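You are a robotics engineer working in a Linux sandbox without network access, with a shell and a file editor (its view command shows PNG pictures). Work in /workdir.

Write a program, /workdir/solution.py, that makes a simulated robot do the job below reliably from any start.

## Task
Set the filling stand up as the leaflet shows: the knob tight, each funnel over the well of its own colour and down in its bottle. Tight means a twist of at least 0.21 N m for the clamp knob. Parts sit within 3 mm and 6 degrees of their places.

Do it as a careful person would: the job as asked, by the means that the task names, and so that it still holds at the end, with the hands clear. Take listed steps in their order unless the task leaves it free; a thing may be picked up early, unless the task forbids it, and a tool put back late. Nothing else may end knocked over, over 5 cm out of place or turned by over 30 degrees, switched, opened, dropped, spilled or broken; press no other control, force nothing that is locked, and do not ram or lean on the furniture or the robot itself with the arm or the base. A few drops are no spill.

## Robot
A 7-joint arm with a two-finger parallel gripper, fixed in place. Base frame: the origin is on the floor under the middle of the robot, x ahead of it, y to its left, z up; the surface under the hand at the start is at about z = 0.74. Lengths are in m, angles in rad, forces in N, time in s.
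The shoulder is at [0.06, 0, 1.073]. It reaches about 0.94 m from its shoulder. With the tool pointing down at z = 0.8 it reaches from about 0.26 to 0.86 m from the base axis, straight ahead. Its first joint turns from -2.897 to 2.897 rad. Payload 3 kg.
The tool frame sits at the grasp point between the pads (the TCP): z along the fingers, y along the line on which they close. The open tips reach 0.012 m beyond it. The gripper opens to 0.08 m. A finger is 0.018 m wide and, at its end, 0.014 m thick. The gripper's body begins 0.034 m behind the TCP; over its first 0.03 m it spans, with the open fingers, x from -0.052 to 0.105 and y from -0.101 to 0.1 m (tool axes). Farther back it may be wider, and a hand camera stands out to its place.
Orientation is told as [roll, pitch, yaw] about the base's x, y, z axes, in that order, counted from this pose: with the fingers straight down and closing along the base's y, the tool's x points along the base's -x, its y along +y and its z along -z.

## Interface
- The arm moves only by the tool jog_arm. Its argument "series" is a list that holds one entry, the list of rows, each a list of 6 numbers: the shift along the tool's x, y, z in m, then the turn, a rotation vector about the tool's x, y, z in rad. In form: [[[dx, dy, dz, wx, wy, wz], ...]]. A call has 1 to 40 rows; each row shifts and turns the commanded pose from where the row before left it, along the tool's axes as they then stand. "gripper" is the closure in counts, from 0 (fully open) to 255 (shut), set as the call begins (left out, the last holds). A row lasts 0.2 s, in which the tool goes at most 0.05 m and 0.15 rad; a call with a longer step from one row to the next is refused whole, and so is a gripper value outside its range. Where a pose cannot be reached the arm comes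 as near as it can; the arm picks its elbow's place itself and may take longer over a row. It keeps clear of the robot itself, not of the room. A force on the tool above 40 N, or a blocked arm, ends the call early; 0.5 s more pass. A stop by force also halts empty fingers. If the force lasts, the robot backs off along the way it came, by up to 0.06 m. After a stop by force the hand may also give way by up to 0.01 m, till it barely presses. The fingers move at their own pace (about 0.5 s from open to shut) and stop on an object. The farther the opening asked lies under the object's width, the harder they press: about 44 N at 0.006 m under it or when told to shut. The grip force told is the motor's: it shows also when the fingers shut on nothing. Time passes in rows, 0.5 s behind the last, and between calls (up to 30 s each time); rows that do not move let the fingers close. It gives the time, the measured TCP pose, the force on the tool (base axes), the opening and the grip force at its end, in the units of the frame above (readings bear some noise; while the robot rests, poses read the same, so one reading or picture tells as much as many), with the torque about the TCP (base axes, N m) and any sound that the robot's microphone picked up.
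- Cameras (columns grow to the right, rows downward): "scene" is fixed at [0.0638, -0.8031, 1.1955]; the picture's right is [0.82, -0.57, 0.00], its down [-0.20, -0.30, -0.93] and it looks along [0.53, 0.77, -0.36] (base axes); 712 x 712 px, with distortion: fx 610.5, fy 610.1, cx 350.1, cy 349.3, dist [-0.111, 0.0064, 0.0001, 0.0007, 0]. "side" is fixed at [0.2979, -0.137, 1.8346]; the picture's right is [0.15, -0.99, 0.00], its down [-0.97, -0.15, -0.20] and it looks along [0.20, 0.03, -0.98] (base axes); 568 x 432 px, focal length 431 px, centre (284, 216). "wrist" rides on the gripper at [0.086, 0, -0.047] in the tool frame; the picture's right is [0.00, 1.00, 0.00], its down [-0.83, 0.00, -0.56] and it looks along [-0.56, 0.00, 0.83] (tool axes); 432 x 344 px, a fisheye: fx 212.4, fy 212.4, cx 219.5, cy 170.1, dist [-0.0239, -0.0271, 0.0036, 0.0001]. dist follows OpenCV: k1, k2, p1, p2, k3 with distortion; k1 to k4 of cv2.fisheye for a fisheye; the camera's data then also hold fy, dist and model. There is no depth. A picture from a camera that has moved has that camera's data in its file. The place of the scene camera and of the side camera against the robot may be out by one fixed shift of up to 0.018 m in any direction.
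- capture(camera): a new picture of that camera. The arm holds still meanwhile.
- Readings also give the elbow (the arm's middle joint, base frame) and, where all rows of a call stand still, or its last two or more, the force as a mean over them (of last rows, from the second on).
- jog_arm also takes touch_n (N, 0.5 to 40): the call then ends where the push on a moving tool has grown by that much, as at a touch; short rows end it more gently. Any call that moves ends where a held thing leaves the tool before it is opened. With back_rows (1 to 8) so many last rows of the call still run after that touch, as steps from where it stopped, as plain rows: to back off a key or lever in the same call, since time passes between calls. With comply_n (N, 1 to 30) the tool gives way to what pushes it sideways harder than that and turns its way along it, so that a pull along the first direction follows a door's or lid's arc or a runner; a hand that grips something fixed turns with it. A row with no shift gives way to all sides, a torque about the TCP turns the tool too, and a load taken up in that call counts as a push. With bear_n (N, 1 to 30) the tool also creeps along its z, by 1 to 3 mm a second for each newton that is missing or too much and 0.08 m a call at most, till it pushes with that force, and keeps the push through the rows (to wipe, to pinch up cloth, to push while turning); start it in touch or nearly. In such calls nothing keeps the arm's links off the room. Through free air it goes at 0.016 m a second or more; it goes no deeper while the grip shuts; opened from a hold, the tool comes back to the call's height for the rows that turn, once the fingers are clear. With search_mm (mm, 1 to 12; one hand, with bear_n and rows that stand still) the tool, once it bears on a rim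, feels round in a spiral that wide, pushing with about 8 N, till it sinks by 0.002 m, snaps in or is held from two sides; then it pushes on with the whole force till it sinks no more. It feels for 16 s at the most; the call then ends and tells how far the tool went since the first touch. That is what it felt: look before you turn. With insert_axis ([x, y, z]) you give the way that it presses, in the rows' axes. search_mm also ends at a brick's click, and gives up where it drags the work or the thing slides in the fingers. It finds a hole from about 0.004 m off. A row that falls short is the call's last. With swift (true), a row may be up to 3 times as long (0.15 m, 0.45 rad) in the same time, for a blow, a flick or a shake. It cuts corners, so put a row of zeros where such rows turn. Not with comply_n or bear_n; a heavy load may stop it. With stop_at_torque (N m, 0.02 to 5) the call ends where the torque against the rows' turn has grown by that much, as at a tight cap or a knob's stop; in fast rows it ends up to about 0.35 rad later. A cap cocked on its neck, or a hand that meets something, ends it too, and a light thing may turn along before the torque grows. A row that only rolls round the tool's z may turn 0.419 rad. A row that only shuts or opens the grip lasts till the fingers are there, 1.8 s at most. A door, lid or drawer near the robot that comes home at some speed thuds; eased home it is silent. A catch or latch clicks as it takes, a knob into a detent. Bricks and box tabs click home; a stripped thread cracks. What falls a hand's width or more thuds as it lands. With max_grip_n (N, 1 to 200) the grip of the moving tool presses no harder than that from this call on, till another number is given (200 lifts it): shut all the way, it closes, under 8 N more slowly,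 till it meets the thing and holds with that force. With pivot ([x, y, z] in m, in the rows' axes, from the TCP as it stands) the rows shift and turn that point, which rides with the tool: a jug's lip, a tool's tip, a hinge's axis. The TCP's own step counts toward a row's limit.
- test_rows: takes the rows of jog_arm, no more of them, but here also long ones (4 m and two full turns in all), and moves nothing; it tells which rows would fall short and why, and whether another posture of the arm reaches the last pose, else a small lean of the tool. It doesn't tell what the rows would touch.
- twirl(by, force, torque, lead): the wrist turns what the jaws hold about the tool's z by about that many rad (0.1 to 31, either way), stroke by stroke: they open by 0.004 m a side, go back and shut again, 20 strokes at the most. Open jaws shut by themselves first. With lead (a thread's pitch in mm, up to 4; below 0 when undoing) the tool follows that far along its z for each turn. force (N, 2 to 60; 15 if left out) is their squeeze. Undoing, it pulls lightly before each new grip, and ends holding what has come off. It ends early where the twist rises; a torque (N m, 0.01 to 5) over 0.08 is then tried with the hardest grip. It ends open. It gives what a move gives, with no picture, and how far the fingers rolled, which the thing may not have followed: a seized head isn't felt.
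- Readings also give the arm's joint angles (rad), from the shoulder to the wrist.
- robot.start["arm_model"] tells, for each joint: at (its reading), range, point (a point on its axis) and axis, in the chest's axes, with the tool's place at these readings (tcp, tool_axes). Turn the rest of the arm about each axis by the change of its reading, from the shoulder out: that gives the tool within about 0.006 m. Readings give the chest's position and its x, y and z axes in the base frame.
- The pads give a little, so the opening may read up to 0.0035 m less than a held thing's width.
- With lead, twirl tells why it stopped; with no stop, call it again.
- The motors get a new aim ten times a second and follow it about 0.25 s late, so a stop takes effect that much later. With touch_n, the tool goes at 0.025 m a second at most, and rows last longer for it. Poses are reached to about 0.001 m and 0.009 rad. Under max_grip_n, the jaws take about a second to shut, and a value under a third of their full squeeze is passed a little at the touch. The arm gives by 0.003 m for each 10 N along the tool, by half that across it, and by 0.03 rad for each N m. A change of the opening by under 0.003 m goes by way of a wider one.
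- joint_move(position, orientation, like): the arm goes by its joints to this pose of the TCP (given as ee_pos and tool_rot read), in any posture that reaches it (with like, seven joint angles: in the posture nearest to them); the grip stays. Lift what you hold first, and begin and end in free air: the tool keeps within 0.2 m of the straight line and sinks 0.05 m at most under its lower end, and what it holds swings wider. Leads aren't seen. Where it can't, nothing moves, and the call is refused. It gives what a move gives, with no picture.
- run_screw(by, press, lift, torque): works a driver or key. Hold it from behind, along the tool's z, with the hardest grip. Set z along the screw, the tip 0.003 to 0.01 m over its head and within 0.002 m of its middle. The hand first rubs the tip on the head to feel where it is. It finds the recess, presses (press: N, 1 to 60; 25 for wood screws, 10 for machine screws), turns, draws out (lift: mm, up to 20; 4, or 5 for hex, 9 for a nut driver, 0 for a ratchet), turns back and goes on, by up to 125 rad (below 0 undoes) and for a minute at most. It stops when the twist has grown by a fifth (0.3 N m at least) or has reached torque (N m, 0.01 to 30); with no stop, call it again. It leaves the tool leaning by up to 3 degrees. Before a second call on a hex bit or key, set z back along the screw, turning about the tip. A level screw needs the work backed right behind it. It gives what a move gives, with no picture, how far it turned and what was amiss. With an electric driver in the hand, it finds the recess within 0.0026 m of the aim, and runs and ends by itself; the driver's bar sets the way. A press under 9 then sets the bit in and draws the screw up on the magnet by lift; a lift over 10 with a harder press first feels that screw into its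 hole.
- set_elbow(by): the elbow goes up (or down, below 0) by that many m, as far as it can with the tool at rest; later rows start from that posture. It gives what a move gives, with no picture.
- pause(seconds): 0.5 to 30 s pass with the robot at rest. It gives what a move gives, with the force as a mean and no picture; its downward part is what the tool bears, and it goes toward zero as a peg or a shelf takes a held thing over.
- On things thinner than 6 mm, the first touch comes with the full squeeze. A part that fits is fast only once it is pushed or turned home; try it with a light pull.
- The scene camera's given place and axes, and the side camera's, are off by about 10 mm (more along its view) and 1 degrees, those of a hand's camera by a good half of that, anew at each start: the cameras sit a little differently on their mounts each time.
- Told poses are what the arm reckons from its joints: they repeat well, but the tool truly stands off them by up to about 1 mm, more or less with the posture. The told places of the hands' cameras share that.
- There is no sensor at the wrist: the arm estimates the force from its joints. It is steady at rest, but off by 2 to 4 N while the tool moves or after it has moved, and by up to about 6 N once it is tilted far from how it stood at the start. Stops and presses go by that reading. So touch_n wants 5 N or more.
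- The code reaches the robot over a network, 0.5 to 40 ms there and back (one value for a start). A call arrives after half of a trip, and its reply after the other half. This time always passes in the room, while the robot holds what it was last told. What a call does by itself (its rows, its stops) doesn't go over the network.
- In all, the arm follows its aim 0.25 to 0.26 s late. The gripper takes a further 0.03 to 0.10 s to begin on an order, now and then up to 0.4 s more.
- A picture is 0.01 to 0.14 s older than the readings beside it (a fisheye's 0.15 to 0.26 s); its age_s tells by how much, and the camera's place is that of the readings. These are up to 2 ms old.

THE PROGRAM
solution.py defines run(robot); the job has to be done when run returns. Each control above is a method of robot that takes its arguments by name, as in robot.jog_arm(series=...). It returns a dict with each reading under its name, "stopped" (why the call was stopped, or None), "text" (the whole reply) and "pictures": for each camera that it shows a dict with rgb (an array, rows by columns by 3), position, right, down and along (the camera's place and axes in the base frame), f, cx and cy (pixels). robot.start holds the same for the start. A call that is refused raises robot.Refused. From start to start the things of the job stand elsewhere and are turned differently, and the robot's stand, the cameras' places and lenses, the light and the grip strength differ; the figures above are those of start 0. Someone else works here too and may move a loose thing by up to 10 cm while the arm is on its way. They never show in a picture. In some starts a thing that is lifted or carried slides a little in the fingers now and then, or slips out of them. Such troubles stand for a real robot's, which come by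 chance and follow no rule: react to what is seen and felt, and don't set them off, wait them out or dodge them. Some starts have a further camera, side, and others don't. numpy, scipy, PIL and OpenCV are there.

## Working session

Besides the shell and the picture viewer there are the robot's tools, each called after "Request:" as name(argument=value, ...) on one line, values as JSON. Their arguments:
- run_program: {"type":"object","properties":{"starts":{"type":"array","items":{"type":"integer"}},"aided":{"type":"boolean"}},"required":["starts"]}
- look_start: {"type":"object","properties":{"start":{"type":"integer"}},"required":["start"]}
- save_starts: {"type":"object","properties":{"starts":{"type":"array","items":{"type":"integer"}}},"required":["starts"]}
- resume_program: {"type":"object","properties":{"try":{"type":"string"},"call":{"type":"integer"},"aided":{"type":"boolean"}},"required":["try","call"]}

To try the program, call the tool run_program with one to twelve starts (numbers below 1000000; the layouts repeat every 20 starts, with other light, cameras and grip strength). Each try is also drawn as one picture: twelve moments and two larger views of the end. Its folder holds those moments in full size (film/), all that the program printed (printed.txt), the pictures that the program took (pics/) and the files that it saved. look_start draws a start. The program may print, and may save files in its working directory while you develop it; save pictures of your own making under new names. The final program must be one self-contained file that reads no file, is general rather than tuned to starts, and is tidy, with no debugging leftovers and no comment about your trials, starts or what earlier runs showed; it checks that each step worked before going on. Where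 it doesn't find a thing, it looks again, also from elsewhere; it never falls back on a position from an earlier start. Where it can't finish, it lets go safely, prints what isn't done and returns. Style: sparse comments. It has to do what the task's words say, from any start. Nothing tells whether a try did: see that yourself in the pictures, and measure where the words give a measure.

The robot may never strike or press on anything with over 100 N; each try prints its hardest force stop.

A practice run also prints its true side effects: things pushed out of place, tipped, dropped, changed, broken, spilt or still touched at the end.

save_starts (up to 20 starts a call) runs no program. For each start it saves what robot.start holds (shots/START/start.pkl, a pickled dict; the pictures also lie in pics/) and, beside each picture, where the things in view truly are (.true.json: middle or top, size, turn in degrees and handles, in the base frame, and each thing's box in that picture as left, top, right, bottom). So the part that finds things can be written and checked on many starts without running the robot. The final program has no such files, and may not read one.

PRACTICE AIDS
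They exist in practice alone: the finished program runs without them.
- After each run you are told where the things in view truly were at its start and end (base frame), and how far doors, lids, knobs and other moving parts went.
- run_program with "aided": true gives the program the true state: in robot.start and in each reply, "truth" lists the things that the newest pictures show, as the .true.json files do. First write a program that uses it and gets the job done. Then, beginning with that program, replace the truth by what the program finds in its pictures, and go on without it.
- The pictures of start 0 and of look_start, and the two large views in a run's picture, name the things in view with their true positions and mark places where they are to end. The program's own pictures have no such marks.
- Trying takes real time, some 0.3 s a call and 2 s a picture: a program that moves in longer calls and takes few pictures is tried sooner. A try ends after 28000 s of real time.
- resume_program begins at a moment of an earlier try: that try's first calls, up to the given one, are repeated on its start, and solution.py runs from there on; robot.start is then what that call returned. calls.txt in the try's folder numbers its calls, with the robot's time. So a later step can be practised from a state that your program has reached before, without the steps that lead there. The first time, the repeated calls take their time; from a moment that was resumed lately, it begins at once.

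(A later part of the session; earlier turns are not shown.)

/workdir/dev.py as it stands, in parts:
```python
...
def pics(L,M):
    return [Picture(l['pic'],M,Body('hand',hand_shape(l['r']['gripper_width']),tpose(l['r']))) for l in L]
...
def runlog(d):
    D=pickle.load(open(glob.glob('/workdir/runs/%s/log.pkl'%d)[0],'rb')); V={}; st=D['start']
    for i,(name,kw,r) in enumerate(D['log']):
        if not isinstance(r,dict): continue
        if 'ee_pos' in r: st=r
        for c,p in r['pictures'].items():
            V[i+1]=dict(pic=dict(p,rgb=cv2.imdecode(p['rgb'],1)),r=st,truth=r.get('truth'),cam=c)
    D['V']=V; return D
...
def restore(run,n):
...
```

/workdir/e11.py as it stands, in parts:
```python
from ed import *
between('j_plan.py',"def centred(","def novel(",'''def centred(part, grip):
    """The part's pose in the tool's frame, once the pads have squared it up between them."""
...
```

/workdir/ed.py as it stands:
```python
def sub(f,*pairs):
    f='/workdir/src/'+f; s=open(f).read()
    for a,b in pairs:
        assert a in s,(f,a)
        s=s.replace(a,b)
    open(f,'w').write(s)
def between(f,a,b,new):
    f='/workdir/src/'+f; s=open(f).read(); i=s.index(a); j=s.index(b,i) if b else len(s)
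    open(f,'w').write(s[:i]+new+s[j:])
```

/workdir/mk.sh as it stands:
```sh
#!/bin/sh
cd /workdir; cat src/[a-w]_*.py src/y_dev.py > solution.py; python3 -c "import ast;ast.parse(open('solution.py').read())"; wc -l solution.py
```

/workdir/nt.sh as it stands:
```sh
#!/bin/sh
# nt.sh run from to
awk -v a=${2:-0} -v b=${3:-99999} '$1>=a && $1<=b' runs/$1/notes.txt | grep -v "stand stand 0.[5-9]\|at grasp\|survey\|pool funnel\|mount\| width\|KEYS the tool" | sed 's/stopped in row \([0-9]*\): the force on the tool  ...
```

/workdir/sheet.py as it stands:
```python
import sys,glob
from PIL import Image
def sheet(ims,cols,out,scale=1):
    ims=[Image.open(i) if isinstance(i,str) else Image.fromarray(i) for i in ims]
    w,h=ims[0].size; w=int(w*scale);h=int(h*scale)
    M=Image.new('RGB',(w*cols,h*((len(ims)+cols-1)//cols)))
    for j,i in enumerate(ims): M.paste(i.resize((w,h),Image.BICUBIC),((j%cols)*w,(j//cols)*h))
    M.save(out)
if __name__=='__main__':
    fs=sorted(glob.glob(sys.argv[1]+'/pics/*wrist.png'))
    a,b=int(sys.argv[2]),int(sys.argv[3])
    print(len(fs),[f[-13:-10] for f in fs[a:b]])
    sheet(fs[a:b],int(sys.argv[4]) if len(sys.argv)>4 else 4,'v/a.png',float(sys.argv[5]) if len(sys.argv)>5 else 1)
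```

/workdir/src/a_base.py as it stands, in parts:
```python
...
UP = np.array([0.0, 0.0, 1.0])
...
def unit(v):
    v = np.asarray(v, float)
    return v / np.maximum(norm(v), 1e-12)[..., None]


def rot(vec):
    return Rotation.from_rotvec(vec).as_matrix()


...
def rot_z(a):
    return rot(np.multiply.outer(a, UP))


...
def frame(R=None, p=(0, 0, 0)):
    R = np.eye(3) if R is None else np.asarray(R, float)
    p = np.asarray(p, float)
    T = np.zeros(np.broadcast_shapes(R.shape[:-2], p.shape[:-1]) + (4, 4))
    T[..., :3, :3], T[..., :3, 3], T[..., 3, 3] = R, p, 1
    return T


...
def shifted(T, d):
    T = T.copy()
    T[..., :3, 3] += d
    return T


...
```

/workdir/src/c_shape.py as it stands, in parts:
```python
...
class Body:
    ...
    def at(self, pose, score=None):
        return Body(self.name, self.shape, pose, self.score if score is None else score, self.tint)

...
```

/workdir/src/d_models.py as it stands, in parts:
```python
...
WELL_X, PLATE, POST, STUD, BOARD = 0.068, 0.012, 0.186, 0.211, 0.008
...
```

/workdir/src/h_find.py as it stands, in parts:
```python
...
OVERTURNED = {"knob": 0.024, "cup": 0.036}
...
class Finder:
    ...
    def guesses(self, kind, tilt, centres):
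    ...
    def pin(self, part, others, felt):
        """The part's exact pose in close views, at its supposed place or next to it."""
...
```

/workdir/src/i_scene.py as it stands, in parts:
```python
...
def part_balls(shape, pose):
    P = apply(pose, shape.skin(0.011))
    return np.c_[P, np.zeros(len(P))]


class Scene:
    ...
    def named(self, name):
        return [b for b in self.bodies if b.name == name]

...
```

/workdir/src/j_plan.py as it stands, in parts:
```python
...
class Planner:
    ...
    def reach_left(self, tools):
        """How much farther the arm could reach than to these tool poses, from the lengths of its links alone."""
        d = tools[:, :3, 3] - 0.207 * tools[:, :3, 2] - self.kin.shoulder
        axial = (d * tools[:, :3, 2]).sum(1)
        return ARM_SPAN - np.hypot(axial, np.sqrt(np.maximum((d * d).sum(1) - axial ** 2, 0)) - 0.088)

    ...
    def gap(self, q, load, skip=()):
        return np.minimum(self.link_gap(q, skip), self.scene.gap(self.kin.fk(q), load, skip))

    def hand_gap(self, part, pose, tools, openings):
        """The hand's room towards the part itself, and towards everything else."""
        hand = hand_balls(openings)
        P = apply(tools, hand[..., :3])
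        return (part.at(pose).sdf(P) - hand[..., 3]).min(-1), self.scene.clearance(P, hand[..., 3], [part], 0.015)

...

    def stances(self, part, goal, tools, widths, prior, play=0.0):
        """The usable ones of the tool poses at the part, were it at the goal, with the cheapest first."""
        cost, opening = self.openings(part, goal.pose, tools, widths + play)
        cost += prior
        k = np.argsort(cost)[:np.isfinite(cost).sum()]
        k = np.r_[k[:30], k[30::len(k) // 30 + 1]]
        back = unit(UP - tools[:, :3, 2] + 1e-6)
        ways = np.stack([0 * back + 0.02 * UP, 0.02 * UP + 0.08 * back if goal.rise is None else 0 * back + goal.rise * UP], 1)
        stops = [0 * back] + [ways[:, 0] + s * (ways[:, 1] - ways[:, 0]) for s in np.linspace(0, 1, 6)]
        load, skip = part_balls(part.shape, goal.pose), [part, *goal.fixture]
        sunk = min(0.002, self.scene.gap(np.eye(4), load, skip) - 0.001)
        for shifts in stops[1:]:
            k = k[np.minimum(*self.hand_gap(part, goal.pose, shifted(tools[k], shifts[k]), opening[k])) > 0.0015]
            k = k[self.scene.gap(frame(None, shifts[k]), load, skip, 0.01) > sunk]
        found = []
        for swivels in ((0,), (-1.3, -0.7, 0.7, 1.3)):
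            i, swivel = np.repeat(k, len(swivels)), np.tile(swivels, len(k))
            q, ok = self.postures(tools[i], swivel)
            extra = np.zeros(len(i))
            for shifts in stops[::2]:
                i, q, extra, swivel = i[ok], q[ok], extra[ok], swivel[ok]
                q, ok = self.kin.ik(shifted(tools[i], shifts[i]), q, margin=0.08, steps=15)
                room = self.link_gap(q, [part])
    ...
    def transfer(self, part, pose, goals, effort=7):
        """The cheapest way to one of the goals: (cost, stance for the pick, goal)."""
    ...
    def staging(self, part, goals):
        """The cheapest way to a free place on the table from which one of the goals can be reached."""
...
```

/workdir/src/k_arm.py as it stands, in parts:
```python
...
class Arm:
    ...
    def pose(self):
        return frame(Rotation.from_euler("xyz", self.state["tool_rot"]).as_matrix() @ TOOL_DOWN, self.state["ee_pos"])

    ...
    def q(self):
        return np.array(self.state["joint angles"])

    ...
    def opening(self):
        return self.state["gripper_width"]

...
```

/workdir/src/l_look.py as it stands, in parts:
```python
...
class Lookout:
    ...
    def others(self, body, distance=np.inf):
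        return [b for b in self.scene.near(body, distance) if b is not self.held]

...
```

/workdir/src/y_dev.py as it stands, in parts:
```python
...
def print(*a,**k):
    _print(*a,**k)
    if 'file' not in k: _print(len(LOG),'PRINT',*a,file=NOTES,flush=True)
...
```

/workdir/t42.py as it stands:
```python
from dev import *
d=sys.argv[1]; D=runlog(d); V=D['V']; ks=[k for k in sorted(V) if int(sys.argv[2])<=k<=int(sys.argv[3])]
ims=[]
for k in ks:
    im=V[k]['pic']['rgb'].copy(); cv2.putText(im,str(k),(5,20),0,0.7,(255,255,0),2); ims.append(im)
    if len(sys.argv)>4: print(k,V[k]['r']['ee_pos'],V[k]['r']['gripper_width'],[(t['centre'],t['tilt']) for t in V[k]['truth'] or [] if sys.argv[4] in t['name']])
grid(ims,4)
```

```bash
cd /workdir && export OMP_NUM_THREADS=1 OPENBLAS_NUM_THREADS=1 && rm -rf bak/src_v8 && cp -r src bak/src_v8 && cat > e12.py <<'E'
from ed import *
sub('j_plan.py',
("""        back = unit(UP - tools[:, :3, 2] + 1e-6)
        ways = np.stack([0 * back + 0.02 * UP, 0.02 * UP + 0.08 * back if goal.rise is None else 0 * back + goal.rise * UP], 1)
        stops = [0 * back] + [ways[:, 0] + s * (ways[:, 1] - ways[:, 0]) for s in np.linspace(0, 1, 6)]
        load, skip = part_balls(part.shape, goal.pose), [part, *goal.fixture]
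        sunk""","""        load, skip = part_balls(part.shape, goal.pose), [part, *goal.fixture]
        back = unit(UP - tools[:, :3, 2] + 1e-6)
        lift = 0 * back + 0.02 * UP + (self.dodge(load, skip) if len(k) and goal.rise is None else 0)
        ways = np.stack([lift, lift + 0.08 * back if goal.rise is None else 0 * back + goal.rise * UP], 1)
        stops = [0 * back] + [lift + s * (ways[:, 1] - lift) for s in np.linspace(0, 1, 6)]
        sunk"""),
("""        for shifts in stops[1:]:
            k = k[np.minimum(*self.hand_gap(part, goal.pose, shifted(tools[k], shifts[k]), opening[k])) > 0.0015]
""","""        k = k[np.minimum(*self.hand_gap(part, goal.pose, shifted(tools[k], lift[k] / 2), opening[k])) > 0]
        for shifts in stops[1:]:
            k = k[np.minimum(*self.hand_gap(part, goal.pose, shifted(tools[k], shifts[k]), opening[k])) > 0.0015]
"""),
("""    def stances(self, part,""","""    def dodge(self, load, skip):
        \"\"\"The sideways shift, if any, that keeps a part clear of an overhang as it is lifted.\"\"\"
        around = rot_z(np.radians(np.arange(0, 360, 30)))[:, :, 0]
        shifts = np.vstack([np.zeros(3), 0.004 * around, 0.008 * around])
        room = [self.scene.gap(frame(None, shifts + h * UP), load, skip, 0.004) for h in (0.02, 0.035, 0.05)]
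        return shifts[np.argmax(np.min(room, 0))]

    def stances(self, part,"""))
E
python3 e12.py && cat > t67.py <<'E'
from dev import *
def plan(job,part,seats):
    P=job.planner; goals=[job.goal(part,s) for s in seats]; t=time.time()
    cost,stance,goal=P.transfer(part,part.pose,goals); c0=cost
    if cost>3: cost,stance,goal=min((cost-1,stance,goal),P.staging(part,goals),key=lambda p:p[0])
    print('direct %.2f cost %.2f'%(c0,cost),'%.0fs'%(time.time()-t))
    if stance:
        print('  pick %.2f'%stance.cost,'w',stance.width,'op %.4f'%stance.opening,'rise',goal.rise,'gaps',np.ravel(P.hand_gap(part,part.pose,stance.tool[None],np.array([stance.opening])))*1000,'q',stance.q.round(2),'reach',P.reach_left(stance.tool[None]),'way',stance.way[0])
if __name__=='__main__':
  for run,n in (('028_start139',380),('027_start119',305),('024_start59',400)):
    job=restore(run,n); part=[f for f in job.scene.named('funnel') if f.pose[2,2]<0.9][0]
    plan(job,part,[frame(None,(-WELL_X,0,0.143))])
  job=restore('027_start100',224); plan(job,job.scene.named('knob')[0],[frame(None,(0,0,0.2047))])
E
python3 t67.py; cat t51.py
```

```text
direct inf cost 4.73 19s
  pick 3.88 w 0.026 op 0.0560 rise None gaps [5.0304 3.2037] q [ 0.49  1.03 -0.13  1.17 -0.11  0.28 -1.86] reach [0.0033] way [ 0.004  -0.0069  0.02  ]
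direct inf cost 5.07 19s
  pick 4.23 w 0.026 op 0.0483 rise None gaps [2.4754 2.8629] q [ 0.46  1.03 -0.09  1.17 -0.07  0.27 -1.92] reach [0.0031] way [ 0.004  -0.0069  0.02  ]
direct inf cost 5.20 19s
  pick 4.35 w 0.026 op 0.0576 rise None gaps [4.3626 2.186 ] q [ 0.44  1.04 -0.06  1.16 -0.05  0.29 -1.92] reach [0.0014] way [ 0.004  -0.0069  0.02  ]
direct 2.59 cost 2.59 3s
  pick 2.42 w 0.031 op 0.0547 rise 0.0515 gaps [11.3     4.8992] q [-0.84  1.16  0.64  1.07 -0.53  0.73 -3.47] reach [0.0075] way [0.   0.   0.02]
"""random displaced parts: does the planner get them home?"""
from dev import *
L=[l.split() for l in open('/tmp/list.txt')]
def setup(run,n,name,rng,mode):
    job=restore(run,n); S=job.scene; names=list(SEATS)
    for nm in names[:names.index(name)]:
        xs=(-WELL_X,WELL_X) if WANTED[nm]==2 else (0,)
        for b,x in zip(S.named(nm),xs):
            b.pose=job.stand.pose@frame(None,(x,0,KNOB_HOME if nm=='knob' else SEATS[nm][0])); job.fitted.append(b)
    parts=S.named(name); part=parts[rng.integers(len(parts))]
    xs=[-WELL_X,WELL_X] if WANTED[name]==2 else [0]
    if len(parts)==2:
        x=xs.pop(rng.integers(2))
        if rng.random()<0.5:
            o=[p for p in parts if p is not part][0]; o.pose=job.stand.pose@frame(None,(x,0,SEATS[name][0])); job.fitted.append(o)
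        elif name!='funnel': xs.append(x)
    tilt=rng.choice(dict(bottle=[0,0,SIDE],bridge=[0],knob=[0,0,0,SIDE,np.pi],funnel=[0,1.27,1.27,np.pi],cup=[0,0,0,np.pi])[name])
    for _ in range(200):
        p=part.middle[:2]+rng.uniform(0.02,0.1)*rot_z(rng.uniform(0,6.28))[:2,0]
        for z in (0.7405,0.7485):
            T=shifted(resting(part.shape,tilt,rng.uniform(0,6.28)),np.r_[p,z])
            B=part_balls(part.shape,T)
            if min(b.sdf(B[:,:3]).min() for b in S.bodies if b is not part)>(-0.003 if z>0.745 else 0.004) and (z<0.745 or any(b.sdf(np.r_[p,0.744][None])[0]<0 for b in S.bodies if 'board' in b.name)):
                if z>0.745 and min(b.sdf(B[B[:,2]>0.756,:3]).min() for b in S.bodies if b is not part)<0.004: continue
                part.pose=T; return job,part,[frame(None,(x,0,SEATS[name][0])) for x in xs],tilt
    return None
def chain(job,part,seats):
    P=job.planner; goals=[job.goal(part,s) for s in seats]; out=''
    for k in range(4):
        cost,stance,goal=P.transfer(part,part.pose,goals)
        if cost>3: cost,stance,goal=min((cost-1,stance,goal),P.staging(part,goals),key=lambda p:p[0])
        if stance is None: return out+' FAIL'
        out+=' %.1f'%cost
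        if goal in goals: return out
        part.pose=goal.pose
        t=np.arccos(goal.pose[2,2].clip(-1,1))
        if t>1.4 and part.name in('funnel','cup','knob'):
            part.pose=shifted(resting(part.shape,dict(funnel=1.27,cup=1.27,knob=SIDE)[part.name],np.arctan2(goal.pose[1,2],goal.pose[0,2])),np.r_[part.middle[:2],0.7405])
    return out+' LOOP'
if __name__=='__main__':
  for seed in (map(int,sys.argv[2:]) if sys.argv[1]=='l' else range(int(sys.argv[1]),int(sys.argv[2]))):
    rng=np.random.default_rng(seed); run,n=L[seed%20]; name=rng.choice(['bottle','bottle','bridge','knob','funnel','funnel','cup','cup'])
    r=setup(run,n,str(name),rng,0)
    if r is None: continue
    job,part,seats,tilt=r; t=time.time(); far=norm(part.middle[:2]-job.arm.kin.shoulder[:2])
    near=[(b.name,round(b.sdf(part_balls(part.shape,part.pose)[:,:3]).min()*1000)) for b in job.scene.near(part,0.03)]
    print(seed,run,name,'t%.0f r%.2f'%(np.degrees(tilt),far),near,chain(job,part,seats),'%.0fs'%(time.time()-t),flush=True)
```

```bash
cd /workdir && export OMP_NUM_THREADS=1 OPENBLAS_NUM_THREADS=1 && ./mk.sh && ls /tmp/list.txt && (nohup python3 t51.py 0 200 > /tmp/fuzz_a.txt 2>&1 &)
```

```text
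2126 solution.py
/tmp/list.txt
```

Request:
run_program(starts=[159,179,199])

```text
start 159: the program ran to its end; ended at 1041 s after 555 calls; force stops 0; side effects: none; picture: runs/029_start159/film.png
truly, at the start (base frame, m): filling stand middle [0.54, 0.452, 0.845], turned 50.0 degrees; funnel bridge middle [0.309, 0.548, 0.765], turned -33.0 degrees; open bottle middle [0.314, 0.738, 0.825], turned -155.0 degrees; filling funnel middle [0.888, 0.335, 0.762], turned -49.0 degrees; strainer cup middle [0.796, 0.106, 0.763], turned -29.0 degrees; open bottle middle [0.697, 0.421, 0.817], turned 173.0 degrees; filling funnel middle [0.694, 0.141, 0.788], turned -135.0 degrees; strainer cup middle [0.573, 0.178, 0.756], turned -180.0 degrees; clamp knob middle [0.405, 0.343, 0.749], turned 162.0 degrees
truly, at the end (base frame, m): filling stand middle [0.54, 0.452, 0.845], turned 50.0 degrees; funnel bridge middle [0.541, 0.452, 0.932], turned -130.0 degrees; open bottle middle [0.499, 0.4, 0.83], turned 157.0 degrees; filling funnel middle [0.498, 0.399, 0.923], turned -91.0 degrees; strainer cup middle [0.497, 0.399, 0.961], turned 12.0 degrees; open bottle middle [0.584, 0.504, 0.83], turned 168.0 degrees; filling funnel middle [0.585, 0.504, 0.923], turned -101.0 degrees; strainer cup middle [0.585, 0.504, 0.961], turned -155.0 degrees; clamp knob middle [0.54, 0.452, 0.946], turned 124.0 degrees; leaflet middle [0.782, 0.576, 0.873], turned -46.0 degrees; parts board middle [0.35, 0.612, 0.751], turned -33.0 degrees
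Trying again: the hand met something on its way to the funnel
cpu 133 calls 555 t 1041

start 179: the program ran to its end; ended at 1135 s after 637 calls; force stops 0; side effects: none; picture: runs/029_start179/film.png
truly, at the start (base frame, m): filling stand middle [0.54, 0.452, 0.845], turned 50.0 degrees; funnel bridge middle [0.309, 0.548, 0.765], turned -33.0 degrees; open bottle middle [0.314, 0.738, 0.825], turned -155.0 degrees; filling funnel middle [0.888, 0.335, 0.762], turned -49.0 degrees; strainer cup middle [0.796, 0.106, 0.763], turned -29.0 degrees; open bottle middle [0.697, 0.421, 0.817], turned 173.0 degrees; filling funnel middle [0.694, 0.141, 0.788], turned -135.0 degrees; strainer cup middle [0.573, 0.178, 0.756], turned -180.0 degrees; clamp knob middle [0.405, 0.343, 0.749], turned 162.0 degrees
truly, at the end (base frame, m): filling stand middle [0.54, 0.452, 0.845], turned 50.0 degrees; funnel bridge middle [0.54, 0.452, 0.932], turned -129.0 degrees; open bottle middle [0.496, 0.4, 0.83], turned 177.0 degrees; filling funnel middle [0.497, 0.4, 0.923], turned -60.0 degrees; strainer cup middle [0.498, 0.4, 0.961], turned 12.0 degrees; open bottle middle [0.582, 0.504, 0.83], turned 177.0 degrees; filling funnel middle [0.584, 0.505, 0.923], turned -102.0 degrees; strainer cup middle [0.584, 0.504, 0.961], turned 179.0 degrees; clamp knob middle [0.54, 0.452, 0.946], turned 127.0 degrees; leaflet middle [0.783, 0.576, 0.873], turned -46.0 degrees; parts board middle [0.35, 0.612, 0.751], turned -33.0 degrees; parts board middle [0.762, 0.239, 0.772], turned -45.0 degrees
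Trying again: the part has slipped
Trying again: the part has slipped
cpu 124 calls 637 t 1134

start 199: the program ran to its end; ended at 1425 s after 746 calls; force stops 0; side effects: none; picture: runs/029_start199/film.png
truly, at the start (base frame, m): filling stand middle [0.54, 0.452, 0.845], turned 50.0 degrees; funnel bridge middle [0.309, 0.548, 0.765], turned -33.0 degrees; open bottle middle [0.314, 0.738, 0.825], turned -155.0 degrees; filling funnel middle [0.888, 0.335, 0.762], turned -49.0 degrees; strainer cup middle [0.796, 0.106, 0.763], turned -29.0 degrees; open bottle middle [0.697, 0.421, 0.817], turned 173.0 degrees; filling funnel middle [0.694, 0.141, 0.788], turned -135.0 degrees; strainer cup middle [0.573, 0.178, 0.756], turned -180.0 degrees; clamp knob middle [0.405, 0.343, 0.749], turned 162.0 degrees
truly, at the end (base frame, m): filling stand middle [0.54, 0.452, 0.845], turned 50.0 degrees; funnel bridge middle [0.54, 0.452, 0.932], turned -130.0 degrees; open bottle middle [0.497, 0.4, 0.83], turned 177.0 degrees; filling funnel middle [0.497, 0.4, 0.923], turned -96.0 degrees; strainer cup middle [0.583, 0.504, 0.961], turned -37.0 degrees; open bottle middle [0.584, 0.505, 0.83], turned -123.0 degrees; filling funnel middle [0.582, 0.504, 0.923], turned -122.0 degrees; strainer cup middle [0.498, 0.4, 0.961], turned -157.0 degrees; clamp knob middle [0.54, 0.452, 0.946], turned 122.0 degrees; leaflet middle [0.784, 0.576, 0.873], turned -46.0 degrees; parts board middle [0.35, 0.612, 0.751], turned -33.0 degrees
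Trying again: the part has slipped
Trying again: the part has slipped
Trying again: the cup doesn't go in
cpu 164 calls 746 t 1425
```

```bash
cd /workdir; ./nt.sh 029_start199 380 750 170 | grep -v "^[0-9]* \(stand\|approach\|width\|at grasp\)" | tail -90; grep -c . /tmp/fuzz_a.txt; grep "FAIL\|LOOP\|Error" /tmp/fuzz_a.txt
```

```text
380 held funnel 0.2997 0.3665 0.06684 [1.48 0.7 1.14] (2.0mm 0.2deg)
385 held funnel 0.2473 0.482 0.2347 [6.81 1.92 -3.5] (7.9mm 16.8deg)
389 held funnel 0.2655 0.5009 0.216 [6.98 1.9 -3.8] (8.2mm 16.6deg)
391 put down funnel 0.66 at[0.614 -0.008 0.77] t73.0; touch 13
403 confirm funnel 0.80 at[0.604 -0.008 0.76] t67.3; (15.2mm 7.2deg)
403 plan 0.6311 0.0995 37.27 [0.0 -0.0 67.0]
419 held funnel 0.7407 0.7507 0.0101 [-0.21 0.61 0.02] (0.9mm 0.7deg)
424 held funnel 0.6736 0.6873 0.01366 [-0.75 0.33 0.04] (1.7mm 1.4deg)
427 held funnel 0.7041 0.701 -0.003099 [-0.8 0.23 0.09] (1.7mm 1.3deg)
428 over funnel 0.80 at[0.497 0.401 0.988] t0.2; [-0.24 0.19 63.96]
429 down 0.0001614 [0.8 0.0 4.8] touch 35
444 confirm funnel 0.79 at[0.497 0.4 0.923] t0.0; (1.2mm 0.0deg)
444 sits funnel [-0.35 0.56 -0.4] 3.52e-06
454 confirm funnel 0.83 at[0.694 0.141 0.788] t0.0; (0.7mm 0.1deg)
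454 plan 1.183e-08 0.0995 0 [0.0 0.0 67.0]
469 held funnel 0.765 0.762 -0.003083 [-0.39 0.27 -0.09] (0.4mm 0.1deg)
472 held funnel 0.7116 0.7027 -0.008915 [-0.42 0.33 -0.15] (0.5mm 0.0deg)
475 held funnel 0.6776 0.6726 -0.00494 [-0.44 0.28 -0.06] (0.5mm 0.1deg)
476 over funnel 0.83 at[0.584 0.505 0.988] t0.2; [-0.44 0.14 64.24]
477 down -0.0001644 [-0.8 -0.2 4.0] touch 35
489 confirm funnel 0.80 at[0.584 0.505 0.923] t0.0; (0.6mm 0.0deg)
489 sits funnel [0.32 0.65 -0.34] 4.095e-06
502 confirm cup 0.81 at[0.573 0.178 0.757] t0.0; (0.5mm 0.7deg)
502 plan 0.1198 0.066 0 [0.0 0.0 33.6]
517 held cup 0.6872 0.6789 -0.008353 [-1.22 0.39 0.33] (1.5mm 0.5deg)
521 held cup 0.67 0.6901 0.02007 [-1.14 0.41 0.37] (1.3mm 0.2deg)
524 held cup 0.6666 0.675 0.008384 [-1.16 0.61 0.38] (1.4mm 0.3deg)
525 over cup 0.81 at[0.498 0.4 0.993] t0.3; [0.38 -0.55 30.83]
526 down -0.0008667 [1.1 0.5 3.6] touch 19
538 confirm cup 0.81 at[0.498 0.4 0.962] t0.0; (0.7mm 0.0deg)
538 sits cup [0.79 -0.39 -0.62] 3.912e-06
548 confirm cup 0.78 at[0.796 0.106 0.763] t17.9; (2.3mm 1.0deg)
548 plan 0.4485 0.066 2.893 [0.0 0.0 35.8]
562 PRINT Trying again: the part has slipped
573 confirm cup 0.68 at[0.739 0.163 0.762] t0.0; (77.5mm 0.2deg)
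573 plan 0.1198 0.066 0 [0.0 0.0 33.6]
589 held cup 0.3381 0.5115 0.1734 [3.3 0.43 -3.32] (4.7mm 0.2deg)
593 held cup 0.3658 0.5148 0.1304 [3.17 0.41 -3.18] (4.4mm 0.4deg)
597 held cup 0.4341 0.5054 0.07131 [-1.86 0.33 5.16] (8.2mm 17.8deg)
601 held cup 0.437 0.4603 0.01418 [2.14 0.11 -2.5] (4.3mm 4.4deg)
604 held cup 0.4308 0.4887 0.05797 [-1.91 0.4 5.17] (8.3mm 17.8deg)
608 held cup 0.4548 0.4767 0.01675 [2.4 0.56 -2.61] (4.6mm 4.4deg)
609 over cup 0.68 at[0.585 0.505 0.993] t0.4; [0.81 -0.37 30.89]
610 down 0.01689 [0.7 1.0 3.7] touch 11
611 search 0.01569 None
612 search 0.01579 None
615 held cup 0.4205 0.4088 -0.01164 [0.14 -0.23 -0.76] (0.8mm 0.7deg)
619 held cup 0.4373 0.4932 0.04416 [2.6 0.6 -3.59] (5.3mm 4.1deg)
620 over cup 0.68 at[0.585 0.505 0.993] t0.1; [-0.24 -0.02 30.61]
621 down 0.01981 [0.7 1.6 3.0] touch 10
622 search 0.01951 None
623 search 0.02071 None
626 held cup 0.4587 0.457 -0.001702 [-0.23 0.11 0.18] (0.3mm 0.1deg)
627 over cup 0.68 at[0.585 0.503 0.993] t0.3; [-0.54 -0.44 30.54]
628 down 0.01954 [2.2 0.7 3.6] touch 10
629 search 0.02064 None
630 search 0.02014 None
630 PRINT Trying again: the cup doesn't go in
636 held cup 0.4745 0.4805 0.006055 [-0.27 0.67 0.12] (0.7mm 0.0deg)
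638 put down cup 0.68 at[0.614 -0.007 0.76] t0.1; touch 14
651 confirm cup 0.76 at[0.618 -0.007 0.757] t179.5; (30.4mm 179.7deg)
651 plan 2.533 None 38.15 [-0.21 -0.25 1.99]
667 held cup 0.6584 0.6696 0.01118 [-0.77 0.38 0.46] (1.0mm 0.5deg)
671 held cup 0.6366 0.6577 0.02107 [0.08 0.56 0.38] (0.7mm 2.1deg)
673 put down cup 0.76 at[0.613 -0.007 0.77] t104.3; touch 16
685 confirm cup 0.12 at[0.621 -0.006 0.767] t104.4; (34.8mm 143.2deg)
699 pool cup 0.82 at[0.614 -0.051 0.756] t0.6; cup 0.07 at[0.562 -0.049 0.76] t7.9; cup 0.06 at[0.76 0.093 0.761] t7.1; cup 0.05 at[0.636 -0.103 0.759] t11.3;
699 find again cup 0.22 cup 0.82 at[0.614 -0.051 0.756] t0.6;
710 confirm cup 0.81 at[0.614 -0.051 0.757] t0.0; (1.0mm 0.6deg)
710 plan 0.1198 0.066 8.538e-07 [0.0 0.0 33.6]
725 held cup 0.671 0.6742 0.003222 [-1.39 0.42 0.36] (1.6mm 0.5deg)
729 held cup 0.6477 0.6499 0.002159 [-1.13 0.42 0.3] (1.3mm 0.2deg)
732 held cup 0.6701 0.6822 0.0121 [-1.22 0.39 0.35] (1.4mm 0.3deg)
733 over cup 0.81 at[0.584 0.505 0.992] t0.5; [-0.35 1.07 30.27]
734 down 0.0008735 [1.8 0.3 5.2] touch 18
746 confirm cup 0.77 at[0.584 0.504 0.962] t0.0; (1.4mm 0.0deg)
746 sits cup [-0.43 0.29 -0.02] 3.52e-06
746 PRINT cpu 164 calls 746 t 1425
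199
8 023_start38 funnel t180 r0.94 []  FAIL 4s
41 022_start33 funnel t180 r0.94 []  FAIL 9s
46 022_start44 funnel t0 r0.95 []  FAIL 8s
106 022_start44 funnel t0 r0.94 [('tube board', 68)]  FAIL 6s
133 023_start43 funnel t73 r0.89 [('leaflet', 11)]  FAIL 6s
138 023_start51 funnel t180 r0.92 [('tube board', 41)]  FAIL 7s
162 022_start34 funnel t0 r0.93 [('leaflet', 32)]  FAIL 7s
198 023_start51 knob t90 r0.74 [('leaflet', 13)]  FAIL 6s
```

```bash
cd /workdir && cat src/h_find.py
```

```text
def resting(shape, tilt, yaw=0.0):
    """A turned part's pose on level ground at the origin, with its axis tilted by so much."""
    R = rot_z(yaw) @ rot_y(tilt)
    return frame(R, -(R @ shape.middle) * [1, 1, 0] - UP * (shape.skin(0.002) @ R[2]).min())


class Kind:
    """How a thing is looked for: a larger one by a round key at some heights, a turned part at some tilts."""

    def __init__(self, name, shape, least, key=None, heights=(0,), tilts=None):
        self.name, self.shape, self.least, self.key, self.rests = name, shape, least, key, tilts or heights
        self.sure = 0.2 if shape.clear else 0.4


SIDE = np.pi / 2
KINDS = {k.name: k for k in (
    Kind("stand", STAND, 0.42, key=(tube(26.2, 30.2, 12, 30, 0), WELL_X, 0)),
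    Kind("tube board", TUBE_BOARD, 0.36, key=(tube(20.2, 24.3, 8, 64, 0), 0.055, 0.0795)),
    Kind("ring board", RING_BOARD, 0.36, key=(tube(27.6, 31, 8, 22, 0), 0.0543, 0.049)),
    Kind("bridge", BRIDGE, 0.42, key=(Lathe([(20, 0, 1), (20, 10, 1)]), WELL_X, 0), heights=(0.02, 0, 0.04)),
    Kind("funnel", FUNNEL, 0.35, tilts=(0, 1.27, np.pi)),
    Kind("cup", CUP, 0.42, tilts=(0, np.pi, 1.3)),
    Kind("knob", KNOB, 0.4, tilts=(0, np.pi, SIDE, 0.6)),
    Kind("bottle", BOTTLE, 0.28, tilts=(0, SIDE)))}
# Parts that look much the same upside down, and the height at which their foot then is.
OVERTURNED = {"knob": 0.024, "cup": 0.036}
FINE, COARSE = Tile(0.048, 32), Tile(0.048, 22)


def find_leaflet(cloud):
    """The leaning sheet, as the plane that holds most of the raised points."""
    P = cloud[np.abs(cloud[:, 2] - TABLE_LEVEL - 0.16) < 0.12] - UP * TABLE_LEVEL
    best = (40, None)
    for yaw in np.radians(np.arange(0, 360, 0.5)) if len(P) else ():
        Q = P @ rot_z(yaw)
        foot = Q[:, 1] - Q[:, 2] * np.tan(LEAN)
        y = (np.argmax(np.histogram(foot, 400, (0, 2))[0]) + 0.5) * 0.005
        on = np.abs(foot - y) < 0.005
        if on.sum() > best[0]:
            place = np.percentile(Q[on, 0], [1, 99]).mean(), foot[on].mean(), TABLE_LEVEL
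            best = (on.sum(), frame(rot_z(yaw)) @ frame(None, place))
    return None if best[1] is None else Body("leaflet", LEAFLET, best[1])


def find_table(views, leaflet):
    """The table top as a slab; its four edges are sought around the leaflet, which stands at the back."""
    spans = ((1, np.arange(-0.95, -0.4, 0.003), (-0.4, 0.4)), (1, np.arange(0.1, 0.4, 0.003), (-0.5, 0.5)),
             (0, np.arange(-1.2, -0.3, 0.003), (-0.45, 0.1)), (0, np.arange(0.3, 1.2, 0.003), (-0.45, 0.1)))

    def edge(pose, k, offsets, span):
        P = np.zeros((len(offsets), 40, 3))
        P[..., k], P[..., 1 - k] = offsets[:, None], np.linspace(*span, 40)
        P, total, count = apply(pose, P), 0.0, 20.0
        for v in views:
            uv, n = v.across(P, pose[:3, 1 - k])
            f = sample(v.canvas(False), uv) * (norm(P - v.eye) < 0.8)[..., None]
            total, count = total + (f[..., :2] * probe(n)).sum((1, 2)), count + f[..., 2].sum(1)
        score = total / count
        return score.max(), offsets[np.argmax(score)] if score.max() > 0.12 else offsets[np.argmin(np.abs(offsets))]

    poses = frame(leaflet.pose[:3, :3] @ rot_z(np.radians(np.arange(-9, 9.1, 0.75))), (*leaflet.pose[:2, 3], TABLE_LEVEL))
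    pose = max(poses, key=lambda T: edge(T, *spans[0])[0])
    front, back, left, right = (edge(pose, *s)[1] for s in spans)
    return Body("table", Shape(Block((right - left, back - front, 0.04), (0, 0, -0.02), step=0.008)),
                pose @ frame(None, ((left + right) / 2, (front + back) / 2, 0)))


def spread_over(table, step, inset):
    x, y = (np.linspace(-h, h, int(np.ceil(2 * h / step)) + 1) for h in table.shape.hi[:2] - inset)
    return apply(table.pose, np.stack(np.meshgrid(x, y, [0.0]), -1).reshape(-1, 3))


def swing(kind, spot, views, level):
    """The larger thing, turned about the place where its key was seen till its outline fits best."""
    _, x, y = kind.key
    P, D = kind.shape.edges(100 * UP)
    flat = np.flatnonzero(np.abs(D[:, 2]) < 0.5)
    P, D = (a[flat[::len(flat) // 200 + 1]] for a in (P, D))
    turns = frame(rot_z(np.radians(np.arange(0, 360, 2))), (*spot[:2], level))
    poses = np.concatenate([turns @ frame(None, (s * x, -y, 0)) for s in (-1, 1)])
    score = sum(v.response(apply(poses, P), D @ np.swapaxes(poses[:, :3, :3], 1, 2), sigma=1.0).mean(1) for v in views)
    return Body(kind.name, kind.shape, poses[np.argmax(score)], score.max() / len(views))


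def tint(views, P, others=()):
    """Above 0 where the points look green, below 0 where they look orange."""
    colours = np.concatenate([sample(v.rgb, v.project(P[v.sees(P, others)])) for v in views]).astype(float)
    return np.mean((colours[:, 1] - colours[:, 0]) / (colours[:, :2].sum(1) + 20)) if len(colours) else 0.0


def wells_tint(stand, views):
    return [tint(views, apply(stand.pose, circle(0.0282, 0.029, 0.006, x)[0])) for x in (-WELL_X, WELL_X)]


def funnel_tint(funnel, views, others=()):
    return tint(views, apply(funnel.pose, np.concatenate([circle(0.028, z, 0.01)[0] for z in (0.058, 0.068, 0.078)])), others)


def leeway(body, shift, turn):
    """The ways in which a thing at rest may be off its supposed pose."""
    if KINDS[body.name].key:
        return freedom((shift, shift, 0.001), (0, 0, turn))
    return np.vstack([freedom((shift, shift, 0.004)), freedom((0, 0, 0), (turn, turn, 0), body.pose[:3, :3])])


def lengthwise(body, views, others):
    """The likeliest places of a lying bottle along its own axis, for either way round."""
    shifts = np.outer(np.arange(-0.12, 0.12, 0.0015), body.pose[:3, 2])
    for turned in (body, body.at(body.pose @ frame(rot([np.pi, 0, 0]), 2 * body.shape.middle))):
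        outlines = [(v, *v.outline(turned, others)) for v in views]
        score = sum(v.response(P + shifts[:, None], D, True, 1.0).sum(1) / norm(body.middle - v.eye) for v, P, D in outlines)
        yield body.at(shifted(turned.pose, shifts[np.argmax(score)]))


class Finder:
    def __init__(self, views, known=(), table=None):
        self.canvases, self.known = [v.fresh() for v in views], []
        for v in self.canvases if table else ():
            v.wipe(table)
        for body in known:
            self.explain(body)

    def explain(self, body):
        self.known.append(body)
        solid = Body("", Shape(*body.shape.parts[1:]), body.pose) if "board" in body.name else body
        for v in self.canvases:
            v.wipe(body)
            v.cover(solid)

    def views(self, point, most=5):
        return facing(self.canvases, point, most)

    def clashes(self, body):
        skin = apply(body.pose, body.shape.skin(0.012))
        return skin[:, 2].min() < TABLE_LEVEL - 0.006 or any(b.sdf(skin).min() < -0.006 or body.sdf(b.middle[None])[0] < 0
                                                             for b in self.known if body.shape.clear or not b.shape.clear)

    def vivid(self, centres):
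        """The places near which something strongly green or orange is still unexplained."""
        votes = np.zeros(len(centres))
        for v in self.canvases:
            red = v.log[..., 0] - v.log[..., 1]
            y, x = np.nonzero(cv2.erode(((red < -0.12) | (red > 0.38)) * v.free, np.ones((2, 2))))
            P = v.on_level(np.c_[x, y][::len(x) // 2000 + 1], TABLE_LEVEL + 0.04)
            votes += (np.abs(P[:, None, :2] - centres[:, :2]).max(2) < 0.08).sum(0) > 5
        return centres[votes >= min(2, len(self.canvases))]

    def spotted(self, P, bright):
        """For each row of points, the share of the views that show a spot near one of them."""
        total, count = 0.0, 8.0
        for v in self.canvases:
            far, uv = norm(P - v.eye), v.project(P)
            weight = (sample(blur(v.free.astype(np.float32), 3), uv) * (far < 0.6) / far ** 2).mean(1)
            miss = np.where(sample(v.lit, uv) > 0, sample(v.spots(bright), uv) * far / v.f[0], 1).min(1)
            total, count = total + weight * np.exp(-(miss / (0.025 if bright else 0.005)) ** 4), count + weight
        return total / count

    def peaks(self, centres, height, bright):
        """The few places near the centres over which the views agree on a spot."""
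        P = (centres[:, None] + Tile(0.048, 12 if bright else 20).shifts).reshape(-1, 3)
        score, found = self.spotted(P[:, None] + UP * height, bright), []
        for k in np.argsort(-score)[:600]:
            if score[k] > 0.12 and len(found) < 4 and all(norm(P[k] - p) > 0.06 for p in found):
                found.append(P[k])
        return np.reshape(found, (-1, 3))

    def key_guesses(self, kind, height, centres):
        key = Body("", Shape(kind.key[0]), frame(None, UP * height))
        spots = [(s.middle, self.views(s.middle, 4)) for s in candidates([key], self.canvases, centres, FINE, 8)]
        swung = [swing(kind, p, views, TABLE_LEVEL + height) for p, views in spots if views]
        return sorted(swung, key=lambda b: -b.score)[:3]

    def guesses(self, kind, tilt, centres):
        if kind.name == "knob" and not tilt:
            return [Body("knob", KNOB, frame(None, p + 0.004 * UP)) for p in self.peaks(centres, 0.022, False)]
        if kind.name == "bottle":
            centres = self.peaks(centres, 0.045 if tilt else 0.118, True)
            centres = (centres[:, None] + Tile(0.09, 2 if tilt else 1).shifts).reshape(-1, 3)
        yaws = np.radians(np.arange(0, 180, 5) if kind.name == "bottle" else np.arange(0, 360, 15)) if 0 < tilt < np.pi else [0]
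        pose = shifted(resting(kind.shape, tilt), UP * 0.003)
        bodies = [Body(kind.name, kind.shape, frame(rot_z(a)) @ pose) for a in yaws]
        return candidates(bodies, self.canvases, centres, FINE if len(yaws) == 1 else COARSE, 5, 5 if len(yaws) == 1 else 4)

    def settle(self, guess, views):
        """The best fit near the guess."""
        upright = abs(guess.pose[2, 2]) > 0.9
        turn = 0.02 if KINDS[guess.name].key else 0.15 if guess.name in ("cup", "knob") or not upright else 0.01
        body = fit(guess, views, leeway(guess, 0.003, turn), self.known, tries=200, rounds=4)
        if body.name == "bottle" and not upright and body.score > 0.1:
            others = [fit(b, views, leeway(b, 0.002, 0.03), self.known, tries=120, rounds=3)
                      for b in lengthwise(body, views, self.known)]
            body = max(others + [body], key=lambda b: b.score)
        if body.name == "bridge":
            askew = fit(body, views, freedom((0.004, 0.004, 0.007), (0.2, 0.08, 0.04), body.pose[:3, :3]), self.known, tries=300)
            body = askew if askew.score > body.score + 0.04 else body
        if body.name == "stand":
            orange, green = wells_tint(body, views)
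            body = body.at(body.pose @ frame(rot_z(np.pi * (orange > green))), body.score * (abs(orange - green) > 0.1))
        if body.name == "funnel":
            body.tint = funnel_tint(body, views, self.known)
            body.score *= not -0.15 < body.tint < 0.04
        body.score *= min(1, 2 * shown(body, views, self.known) / (shown(body, views) + 0.01)) * (not self.clashes(body))
        return body

    def judge(self, guess):
        """Fits the guess; a bottle's highlight and a knob's hole count towards its score."""
        views = self.views(guess.middle)
        body = self.settle(guess, views) if views else guess.at(guess.pose, 0.0)
        upright = abs(body.pose[2, 2]) > 0.9
        if body.score > 0.05 and body.name == "bottle":
            line = apply(body.pose, np.outer([0.118] if upright else np.arange(0.01, 0.13, 0.015), UP))
            body.score += 0.3 * self.spotted(line[None] + UP * 0.02 * (not upright), True)[0]
        if body.score > 0.05 and body.name == "knob" and upright:
            body.score += 0.3 * self.spotted(body.middle[None, None] + 0.009 * UP, False)[0]
        return body

    def pin(self, part, others, felt):
        """The part's exact pose in close views, at its supposed place or next to it."""
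        views, place = self.canvases, part.middle * [1, 1, 0]
        self.known += others
        for v in views:
            for body in others:
                v.wipe(body, [part])
        guesses = [part] + [b for b in candidates([part.at(shifted(part.pose, -place))], views, [place], FINE, 1)
                            if norm(b.middle - part.middle) > 0.004]
        if part.name in OVERTURNED and not felt:
            guesses.append(part.at(part.pose @ frame(rot([np.pi, 0, 0]), OVERTURNED[part.name] * UP)))
        best = max((self.settle(g, views) for g in guesses), key=lambda b: b.score + 0.03 * b.pose[2, 2])
        if norm(best.middle - part.middle) > 0.004:
            best = max(best, self.settle(best, views), key=lambda b: b.score)
        if part.name != "bridge" and best.pose[2, 2] > 0.98 and best.score > 0.1:
            plumb = best.at(nudge(best.pose, best.middle, np.r_[0, 0, 0, rotvec(turn_between(best.pose[:3, 2], UP))]))
            plumb = refine(plumb, views, leeway(plumb, 0.002, 0), self.known, (1.2, 1.0, 0.8))
            if best.pose[2, 2] > 0.9985 or plumb.score > support(best, views, self.known) - 0.015:
                best = plumb.at(plumb.pose, best.score)
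        return best

    def find(self, name, centres, count=1):
        kind, pool, found = KINDS[name], [], []
        centres = np.c_[centres[:, :2], np.full(len(centres), TABLE_LEVEL)]
        if name == "funnel":
            centres = self.vivid(centres)
        for rest in kind.rests:
            pool += [self.judge(g) for g in (self.key_guesses if kind.key else self.guesses)(kind, rest, centres)]
            pool.sort(key=lambda b: -b.score)
            note("pool", *pool[:4]) if len(centres) < 60 else None
            sure = kind.least if rest == kind.rests[-1] else kind.least + 0.1
            for body in pool:
                if body.score > sure and len(found) < count and not self.clashes(body) and \
                        all(norm(body.middle - f.middle) > 0.04 for f in found):
                    found.append(body)
                    self.explain(body)
            if len(found) == count:
                break
        return found
```

```bash
cd /workdir && export OMP_NUM_THREADS=1 OPENBLAS_NUM_THREADS=1 && python3 t42.py 029_start199 562 590
```

```text
(no output)
```

View /workdir/v/a.png

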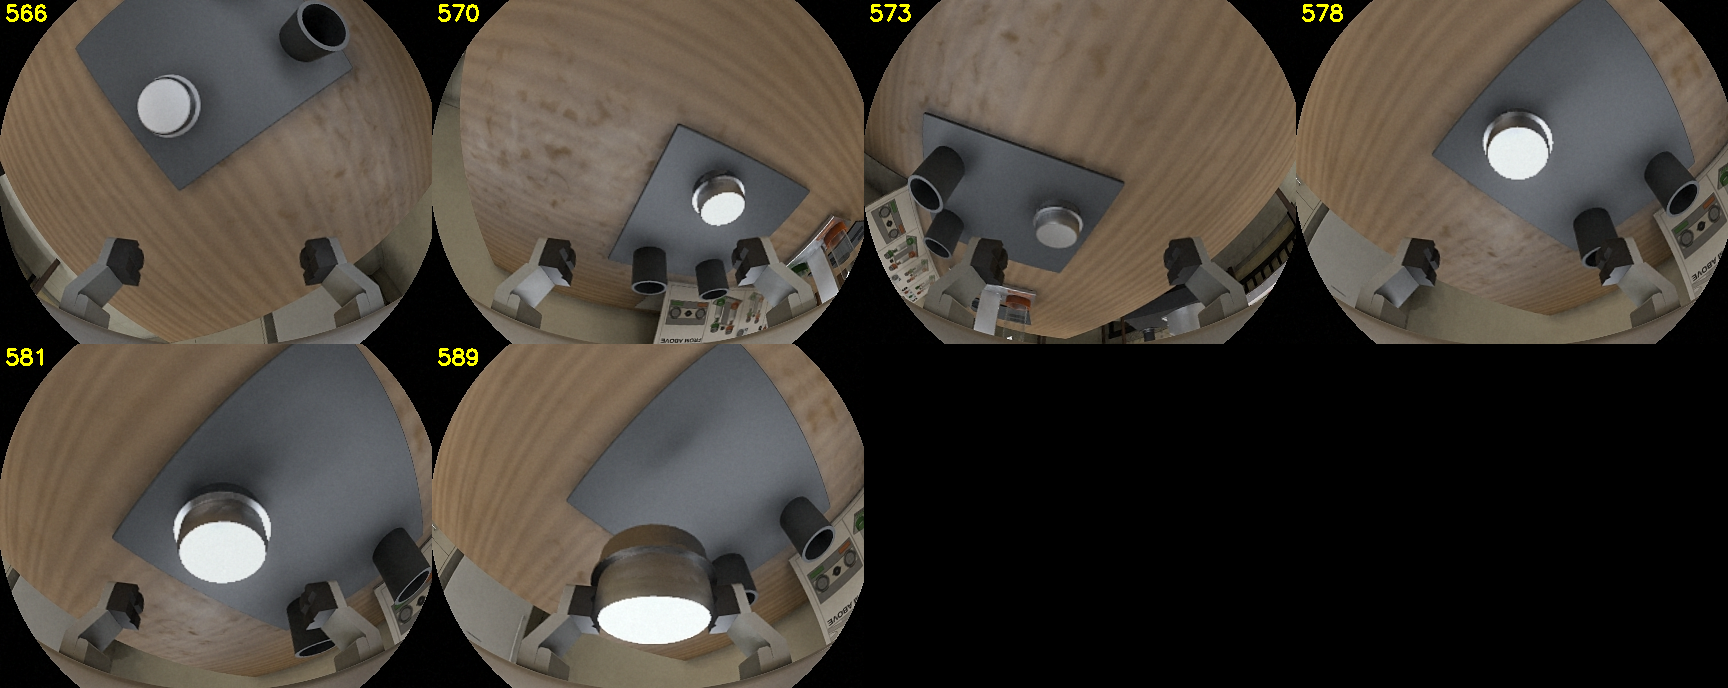

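```bash
cd /workdir && export OMP_NUM_THREADS=1 OPENBLAS_NUM_THREADS=1 && cat > e12.py <<'E'
from ed import *
sub('h_find.py',
("""            guesses.append(part.at(part.pose @ frame(rot([np.pi, 0, 0]), OVERTURNED[part.name] * UP)))
""","""            guesses += [g.at(g.pose @ frame(rot([np.pi, 0, 0]), OVERTURNED[part.name] * UP)) for g in guesses]
"""))
E
python3 e12.py; python3 replay.py 029_start199 565; grep -n "def runlog" -A14 dev.py
```

```text
Trying again: the part has slipped
Trying again: the part has slipped
halt Halt()
108:def runlog(d):
109-    D=pickle.load(open(glob.glob('/workdir/runs/%s/log.pkl'%d)[0],'rb')); V={}; st=D['start']
110-    for i,(name,kw,r) in enumerate(D['log']):
111-        if not isinstance(r,dict): continue
112-        if 'ee_pos' in r: st=r
113-        for c,p in r['pictures'].items():
114-            V[i+1]=dict(pic=dict(p,rgb=cv2.imdecode(p['rgb'],1)),r=st,truth=r.get('truth'),cam=c)
115-    D['V']=V; return D
116-def grid(ims,cols,f='v/a.png'):
117-    h=max(i.shape[0] for i in ims); w=max(i.shape[1] for i in ims); rows=-(-len(ims)//cols)
118-    out=np.zeros((rows*h,cols*w,3),np.uint8)
119-    for k,i in enumerate(ims): out[k//cols*h:k//cols*h+i.shape[0],k%cols*w:k%cols*w+i.shape[1]]=i
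120-    save(out,f)
121-def note(*a): pass
122-def tbody(t):
```

```bash
cd /workdir && export OMP_NUM_THREADS=1 OPENBLAS_NUM_THREADS=1 && cat > t75.py <<'E'
from dev import *
run='029_start199'; job=restore(run,565); D=runlog(run); V=D['V']
views=pics([V[k] for k in (566,570,573)],job.arm.mount)
part=[c for c in job.scene.named('cup') if c not in job.fitted][0]; print(part.middle)
o=Finder.settle
def spy(s,g,v):
    b=o(s,g,v); print('  ',g.middle,g.pose[2,2].round(2),'->',b.middle,b.pose[2,2].round(3),round(b.score,3)); return b
Finder.settle=spy
b=Finder(views,table=job.scene.table).pin(part,job.others(part,0.12),False); print(b.middle,b.pose[2,2],b.score)
E
python3 t75.py
```

```text
[0.7938 0.1084 0.7567]
   [0.7938 0.1084 0.7567] 1.0 -> [0.791  0.1095 0.7607] 0.972 0.023
   [0.7473 0.1549 0.7567] 1.0 -> [0.7398 0.162  0.7629] 0.987 0.677
   [0.7938 0.1084 0.7593] -1.0 -> [0.7851 0.1136 0.7676] -0.966 0.048
   [0.7473 0.1549 0.7593] -1.0 -> [0.7391 0.1634 0.7645] -1.0 0.818
   [0.7391 0.1634 0.7645] -1.0 -> [0.739  0.1635 0.7645] -1.0 0.819
[0.739  0.1635 0.7645] -0.9999828351486458 0.8186059719582214
```

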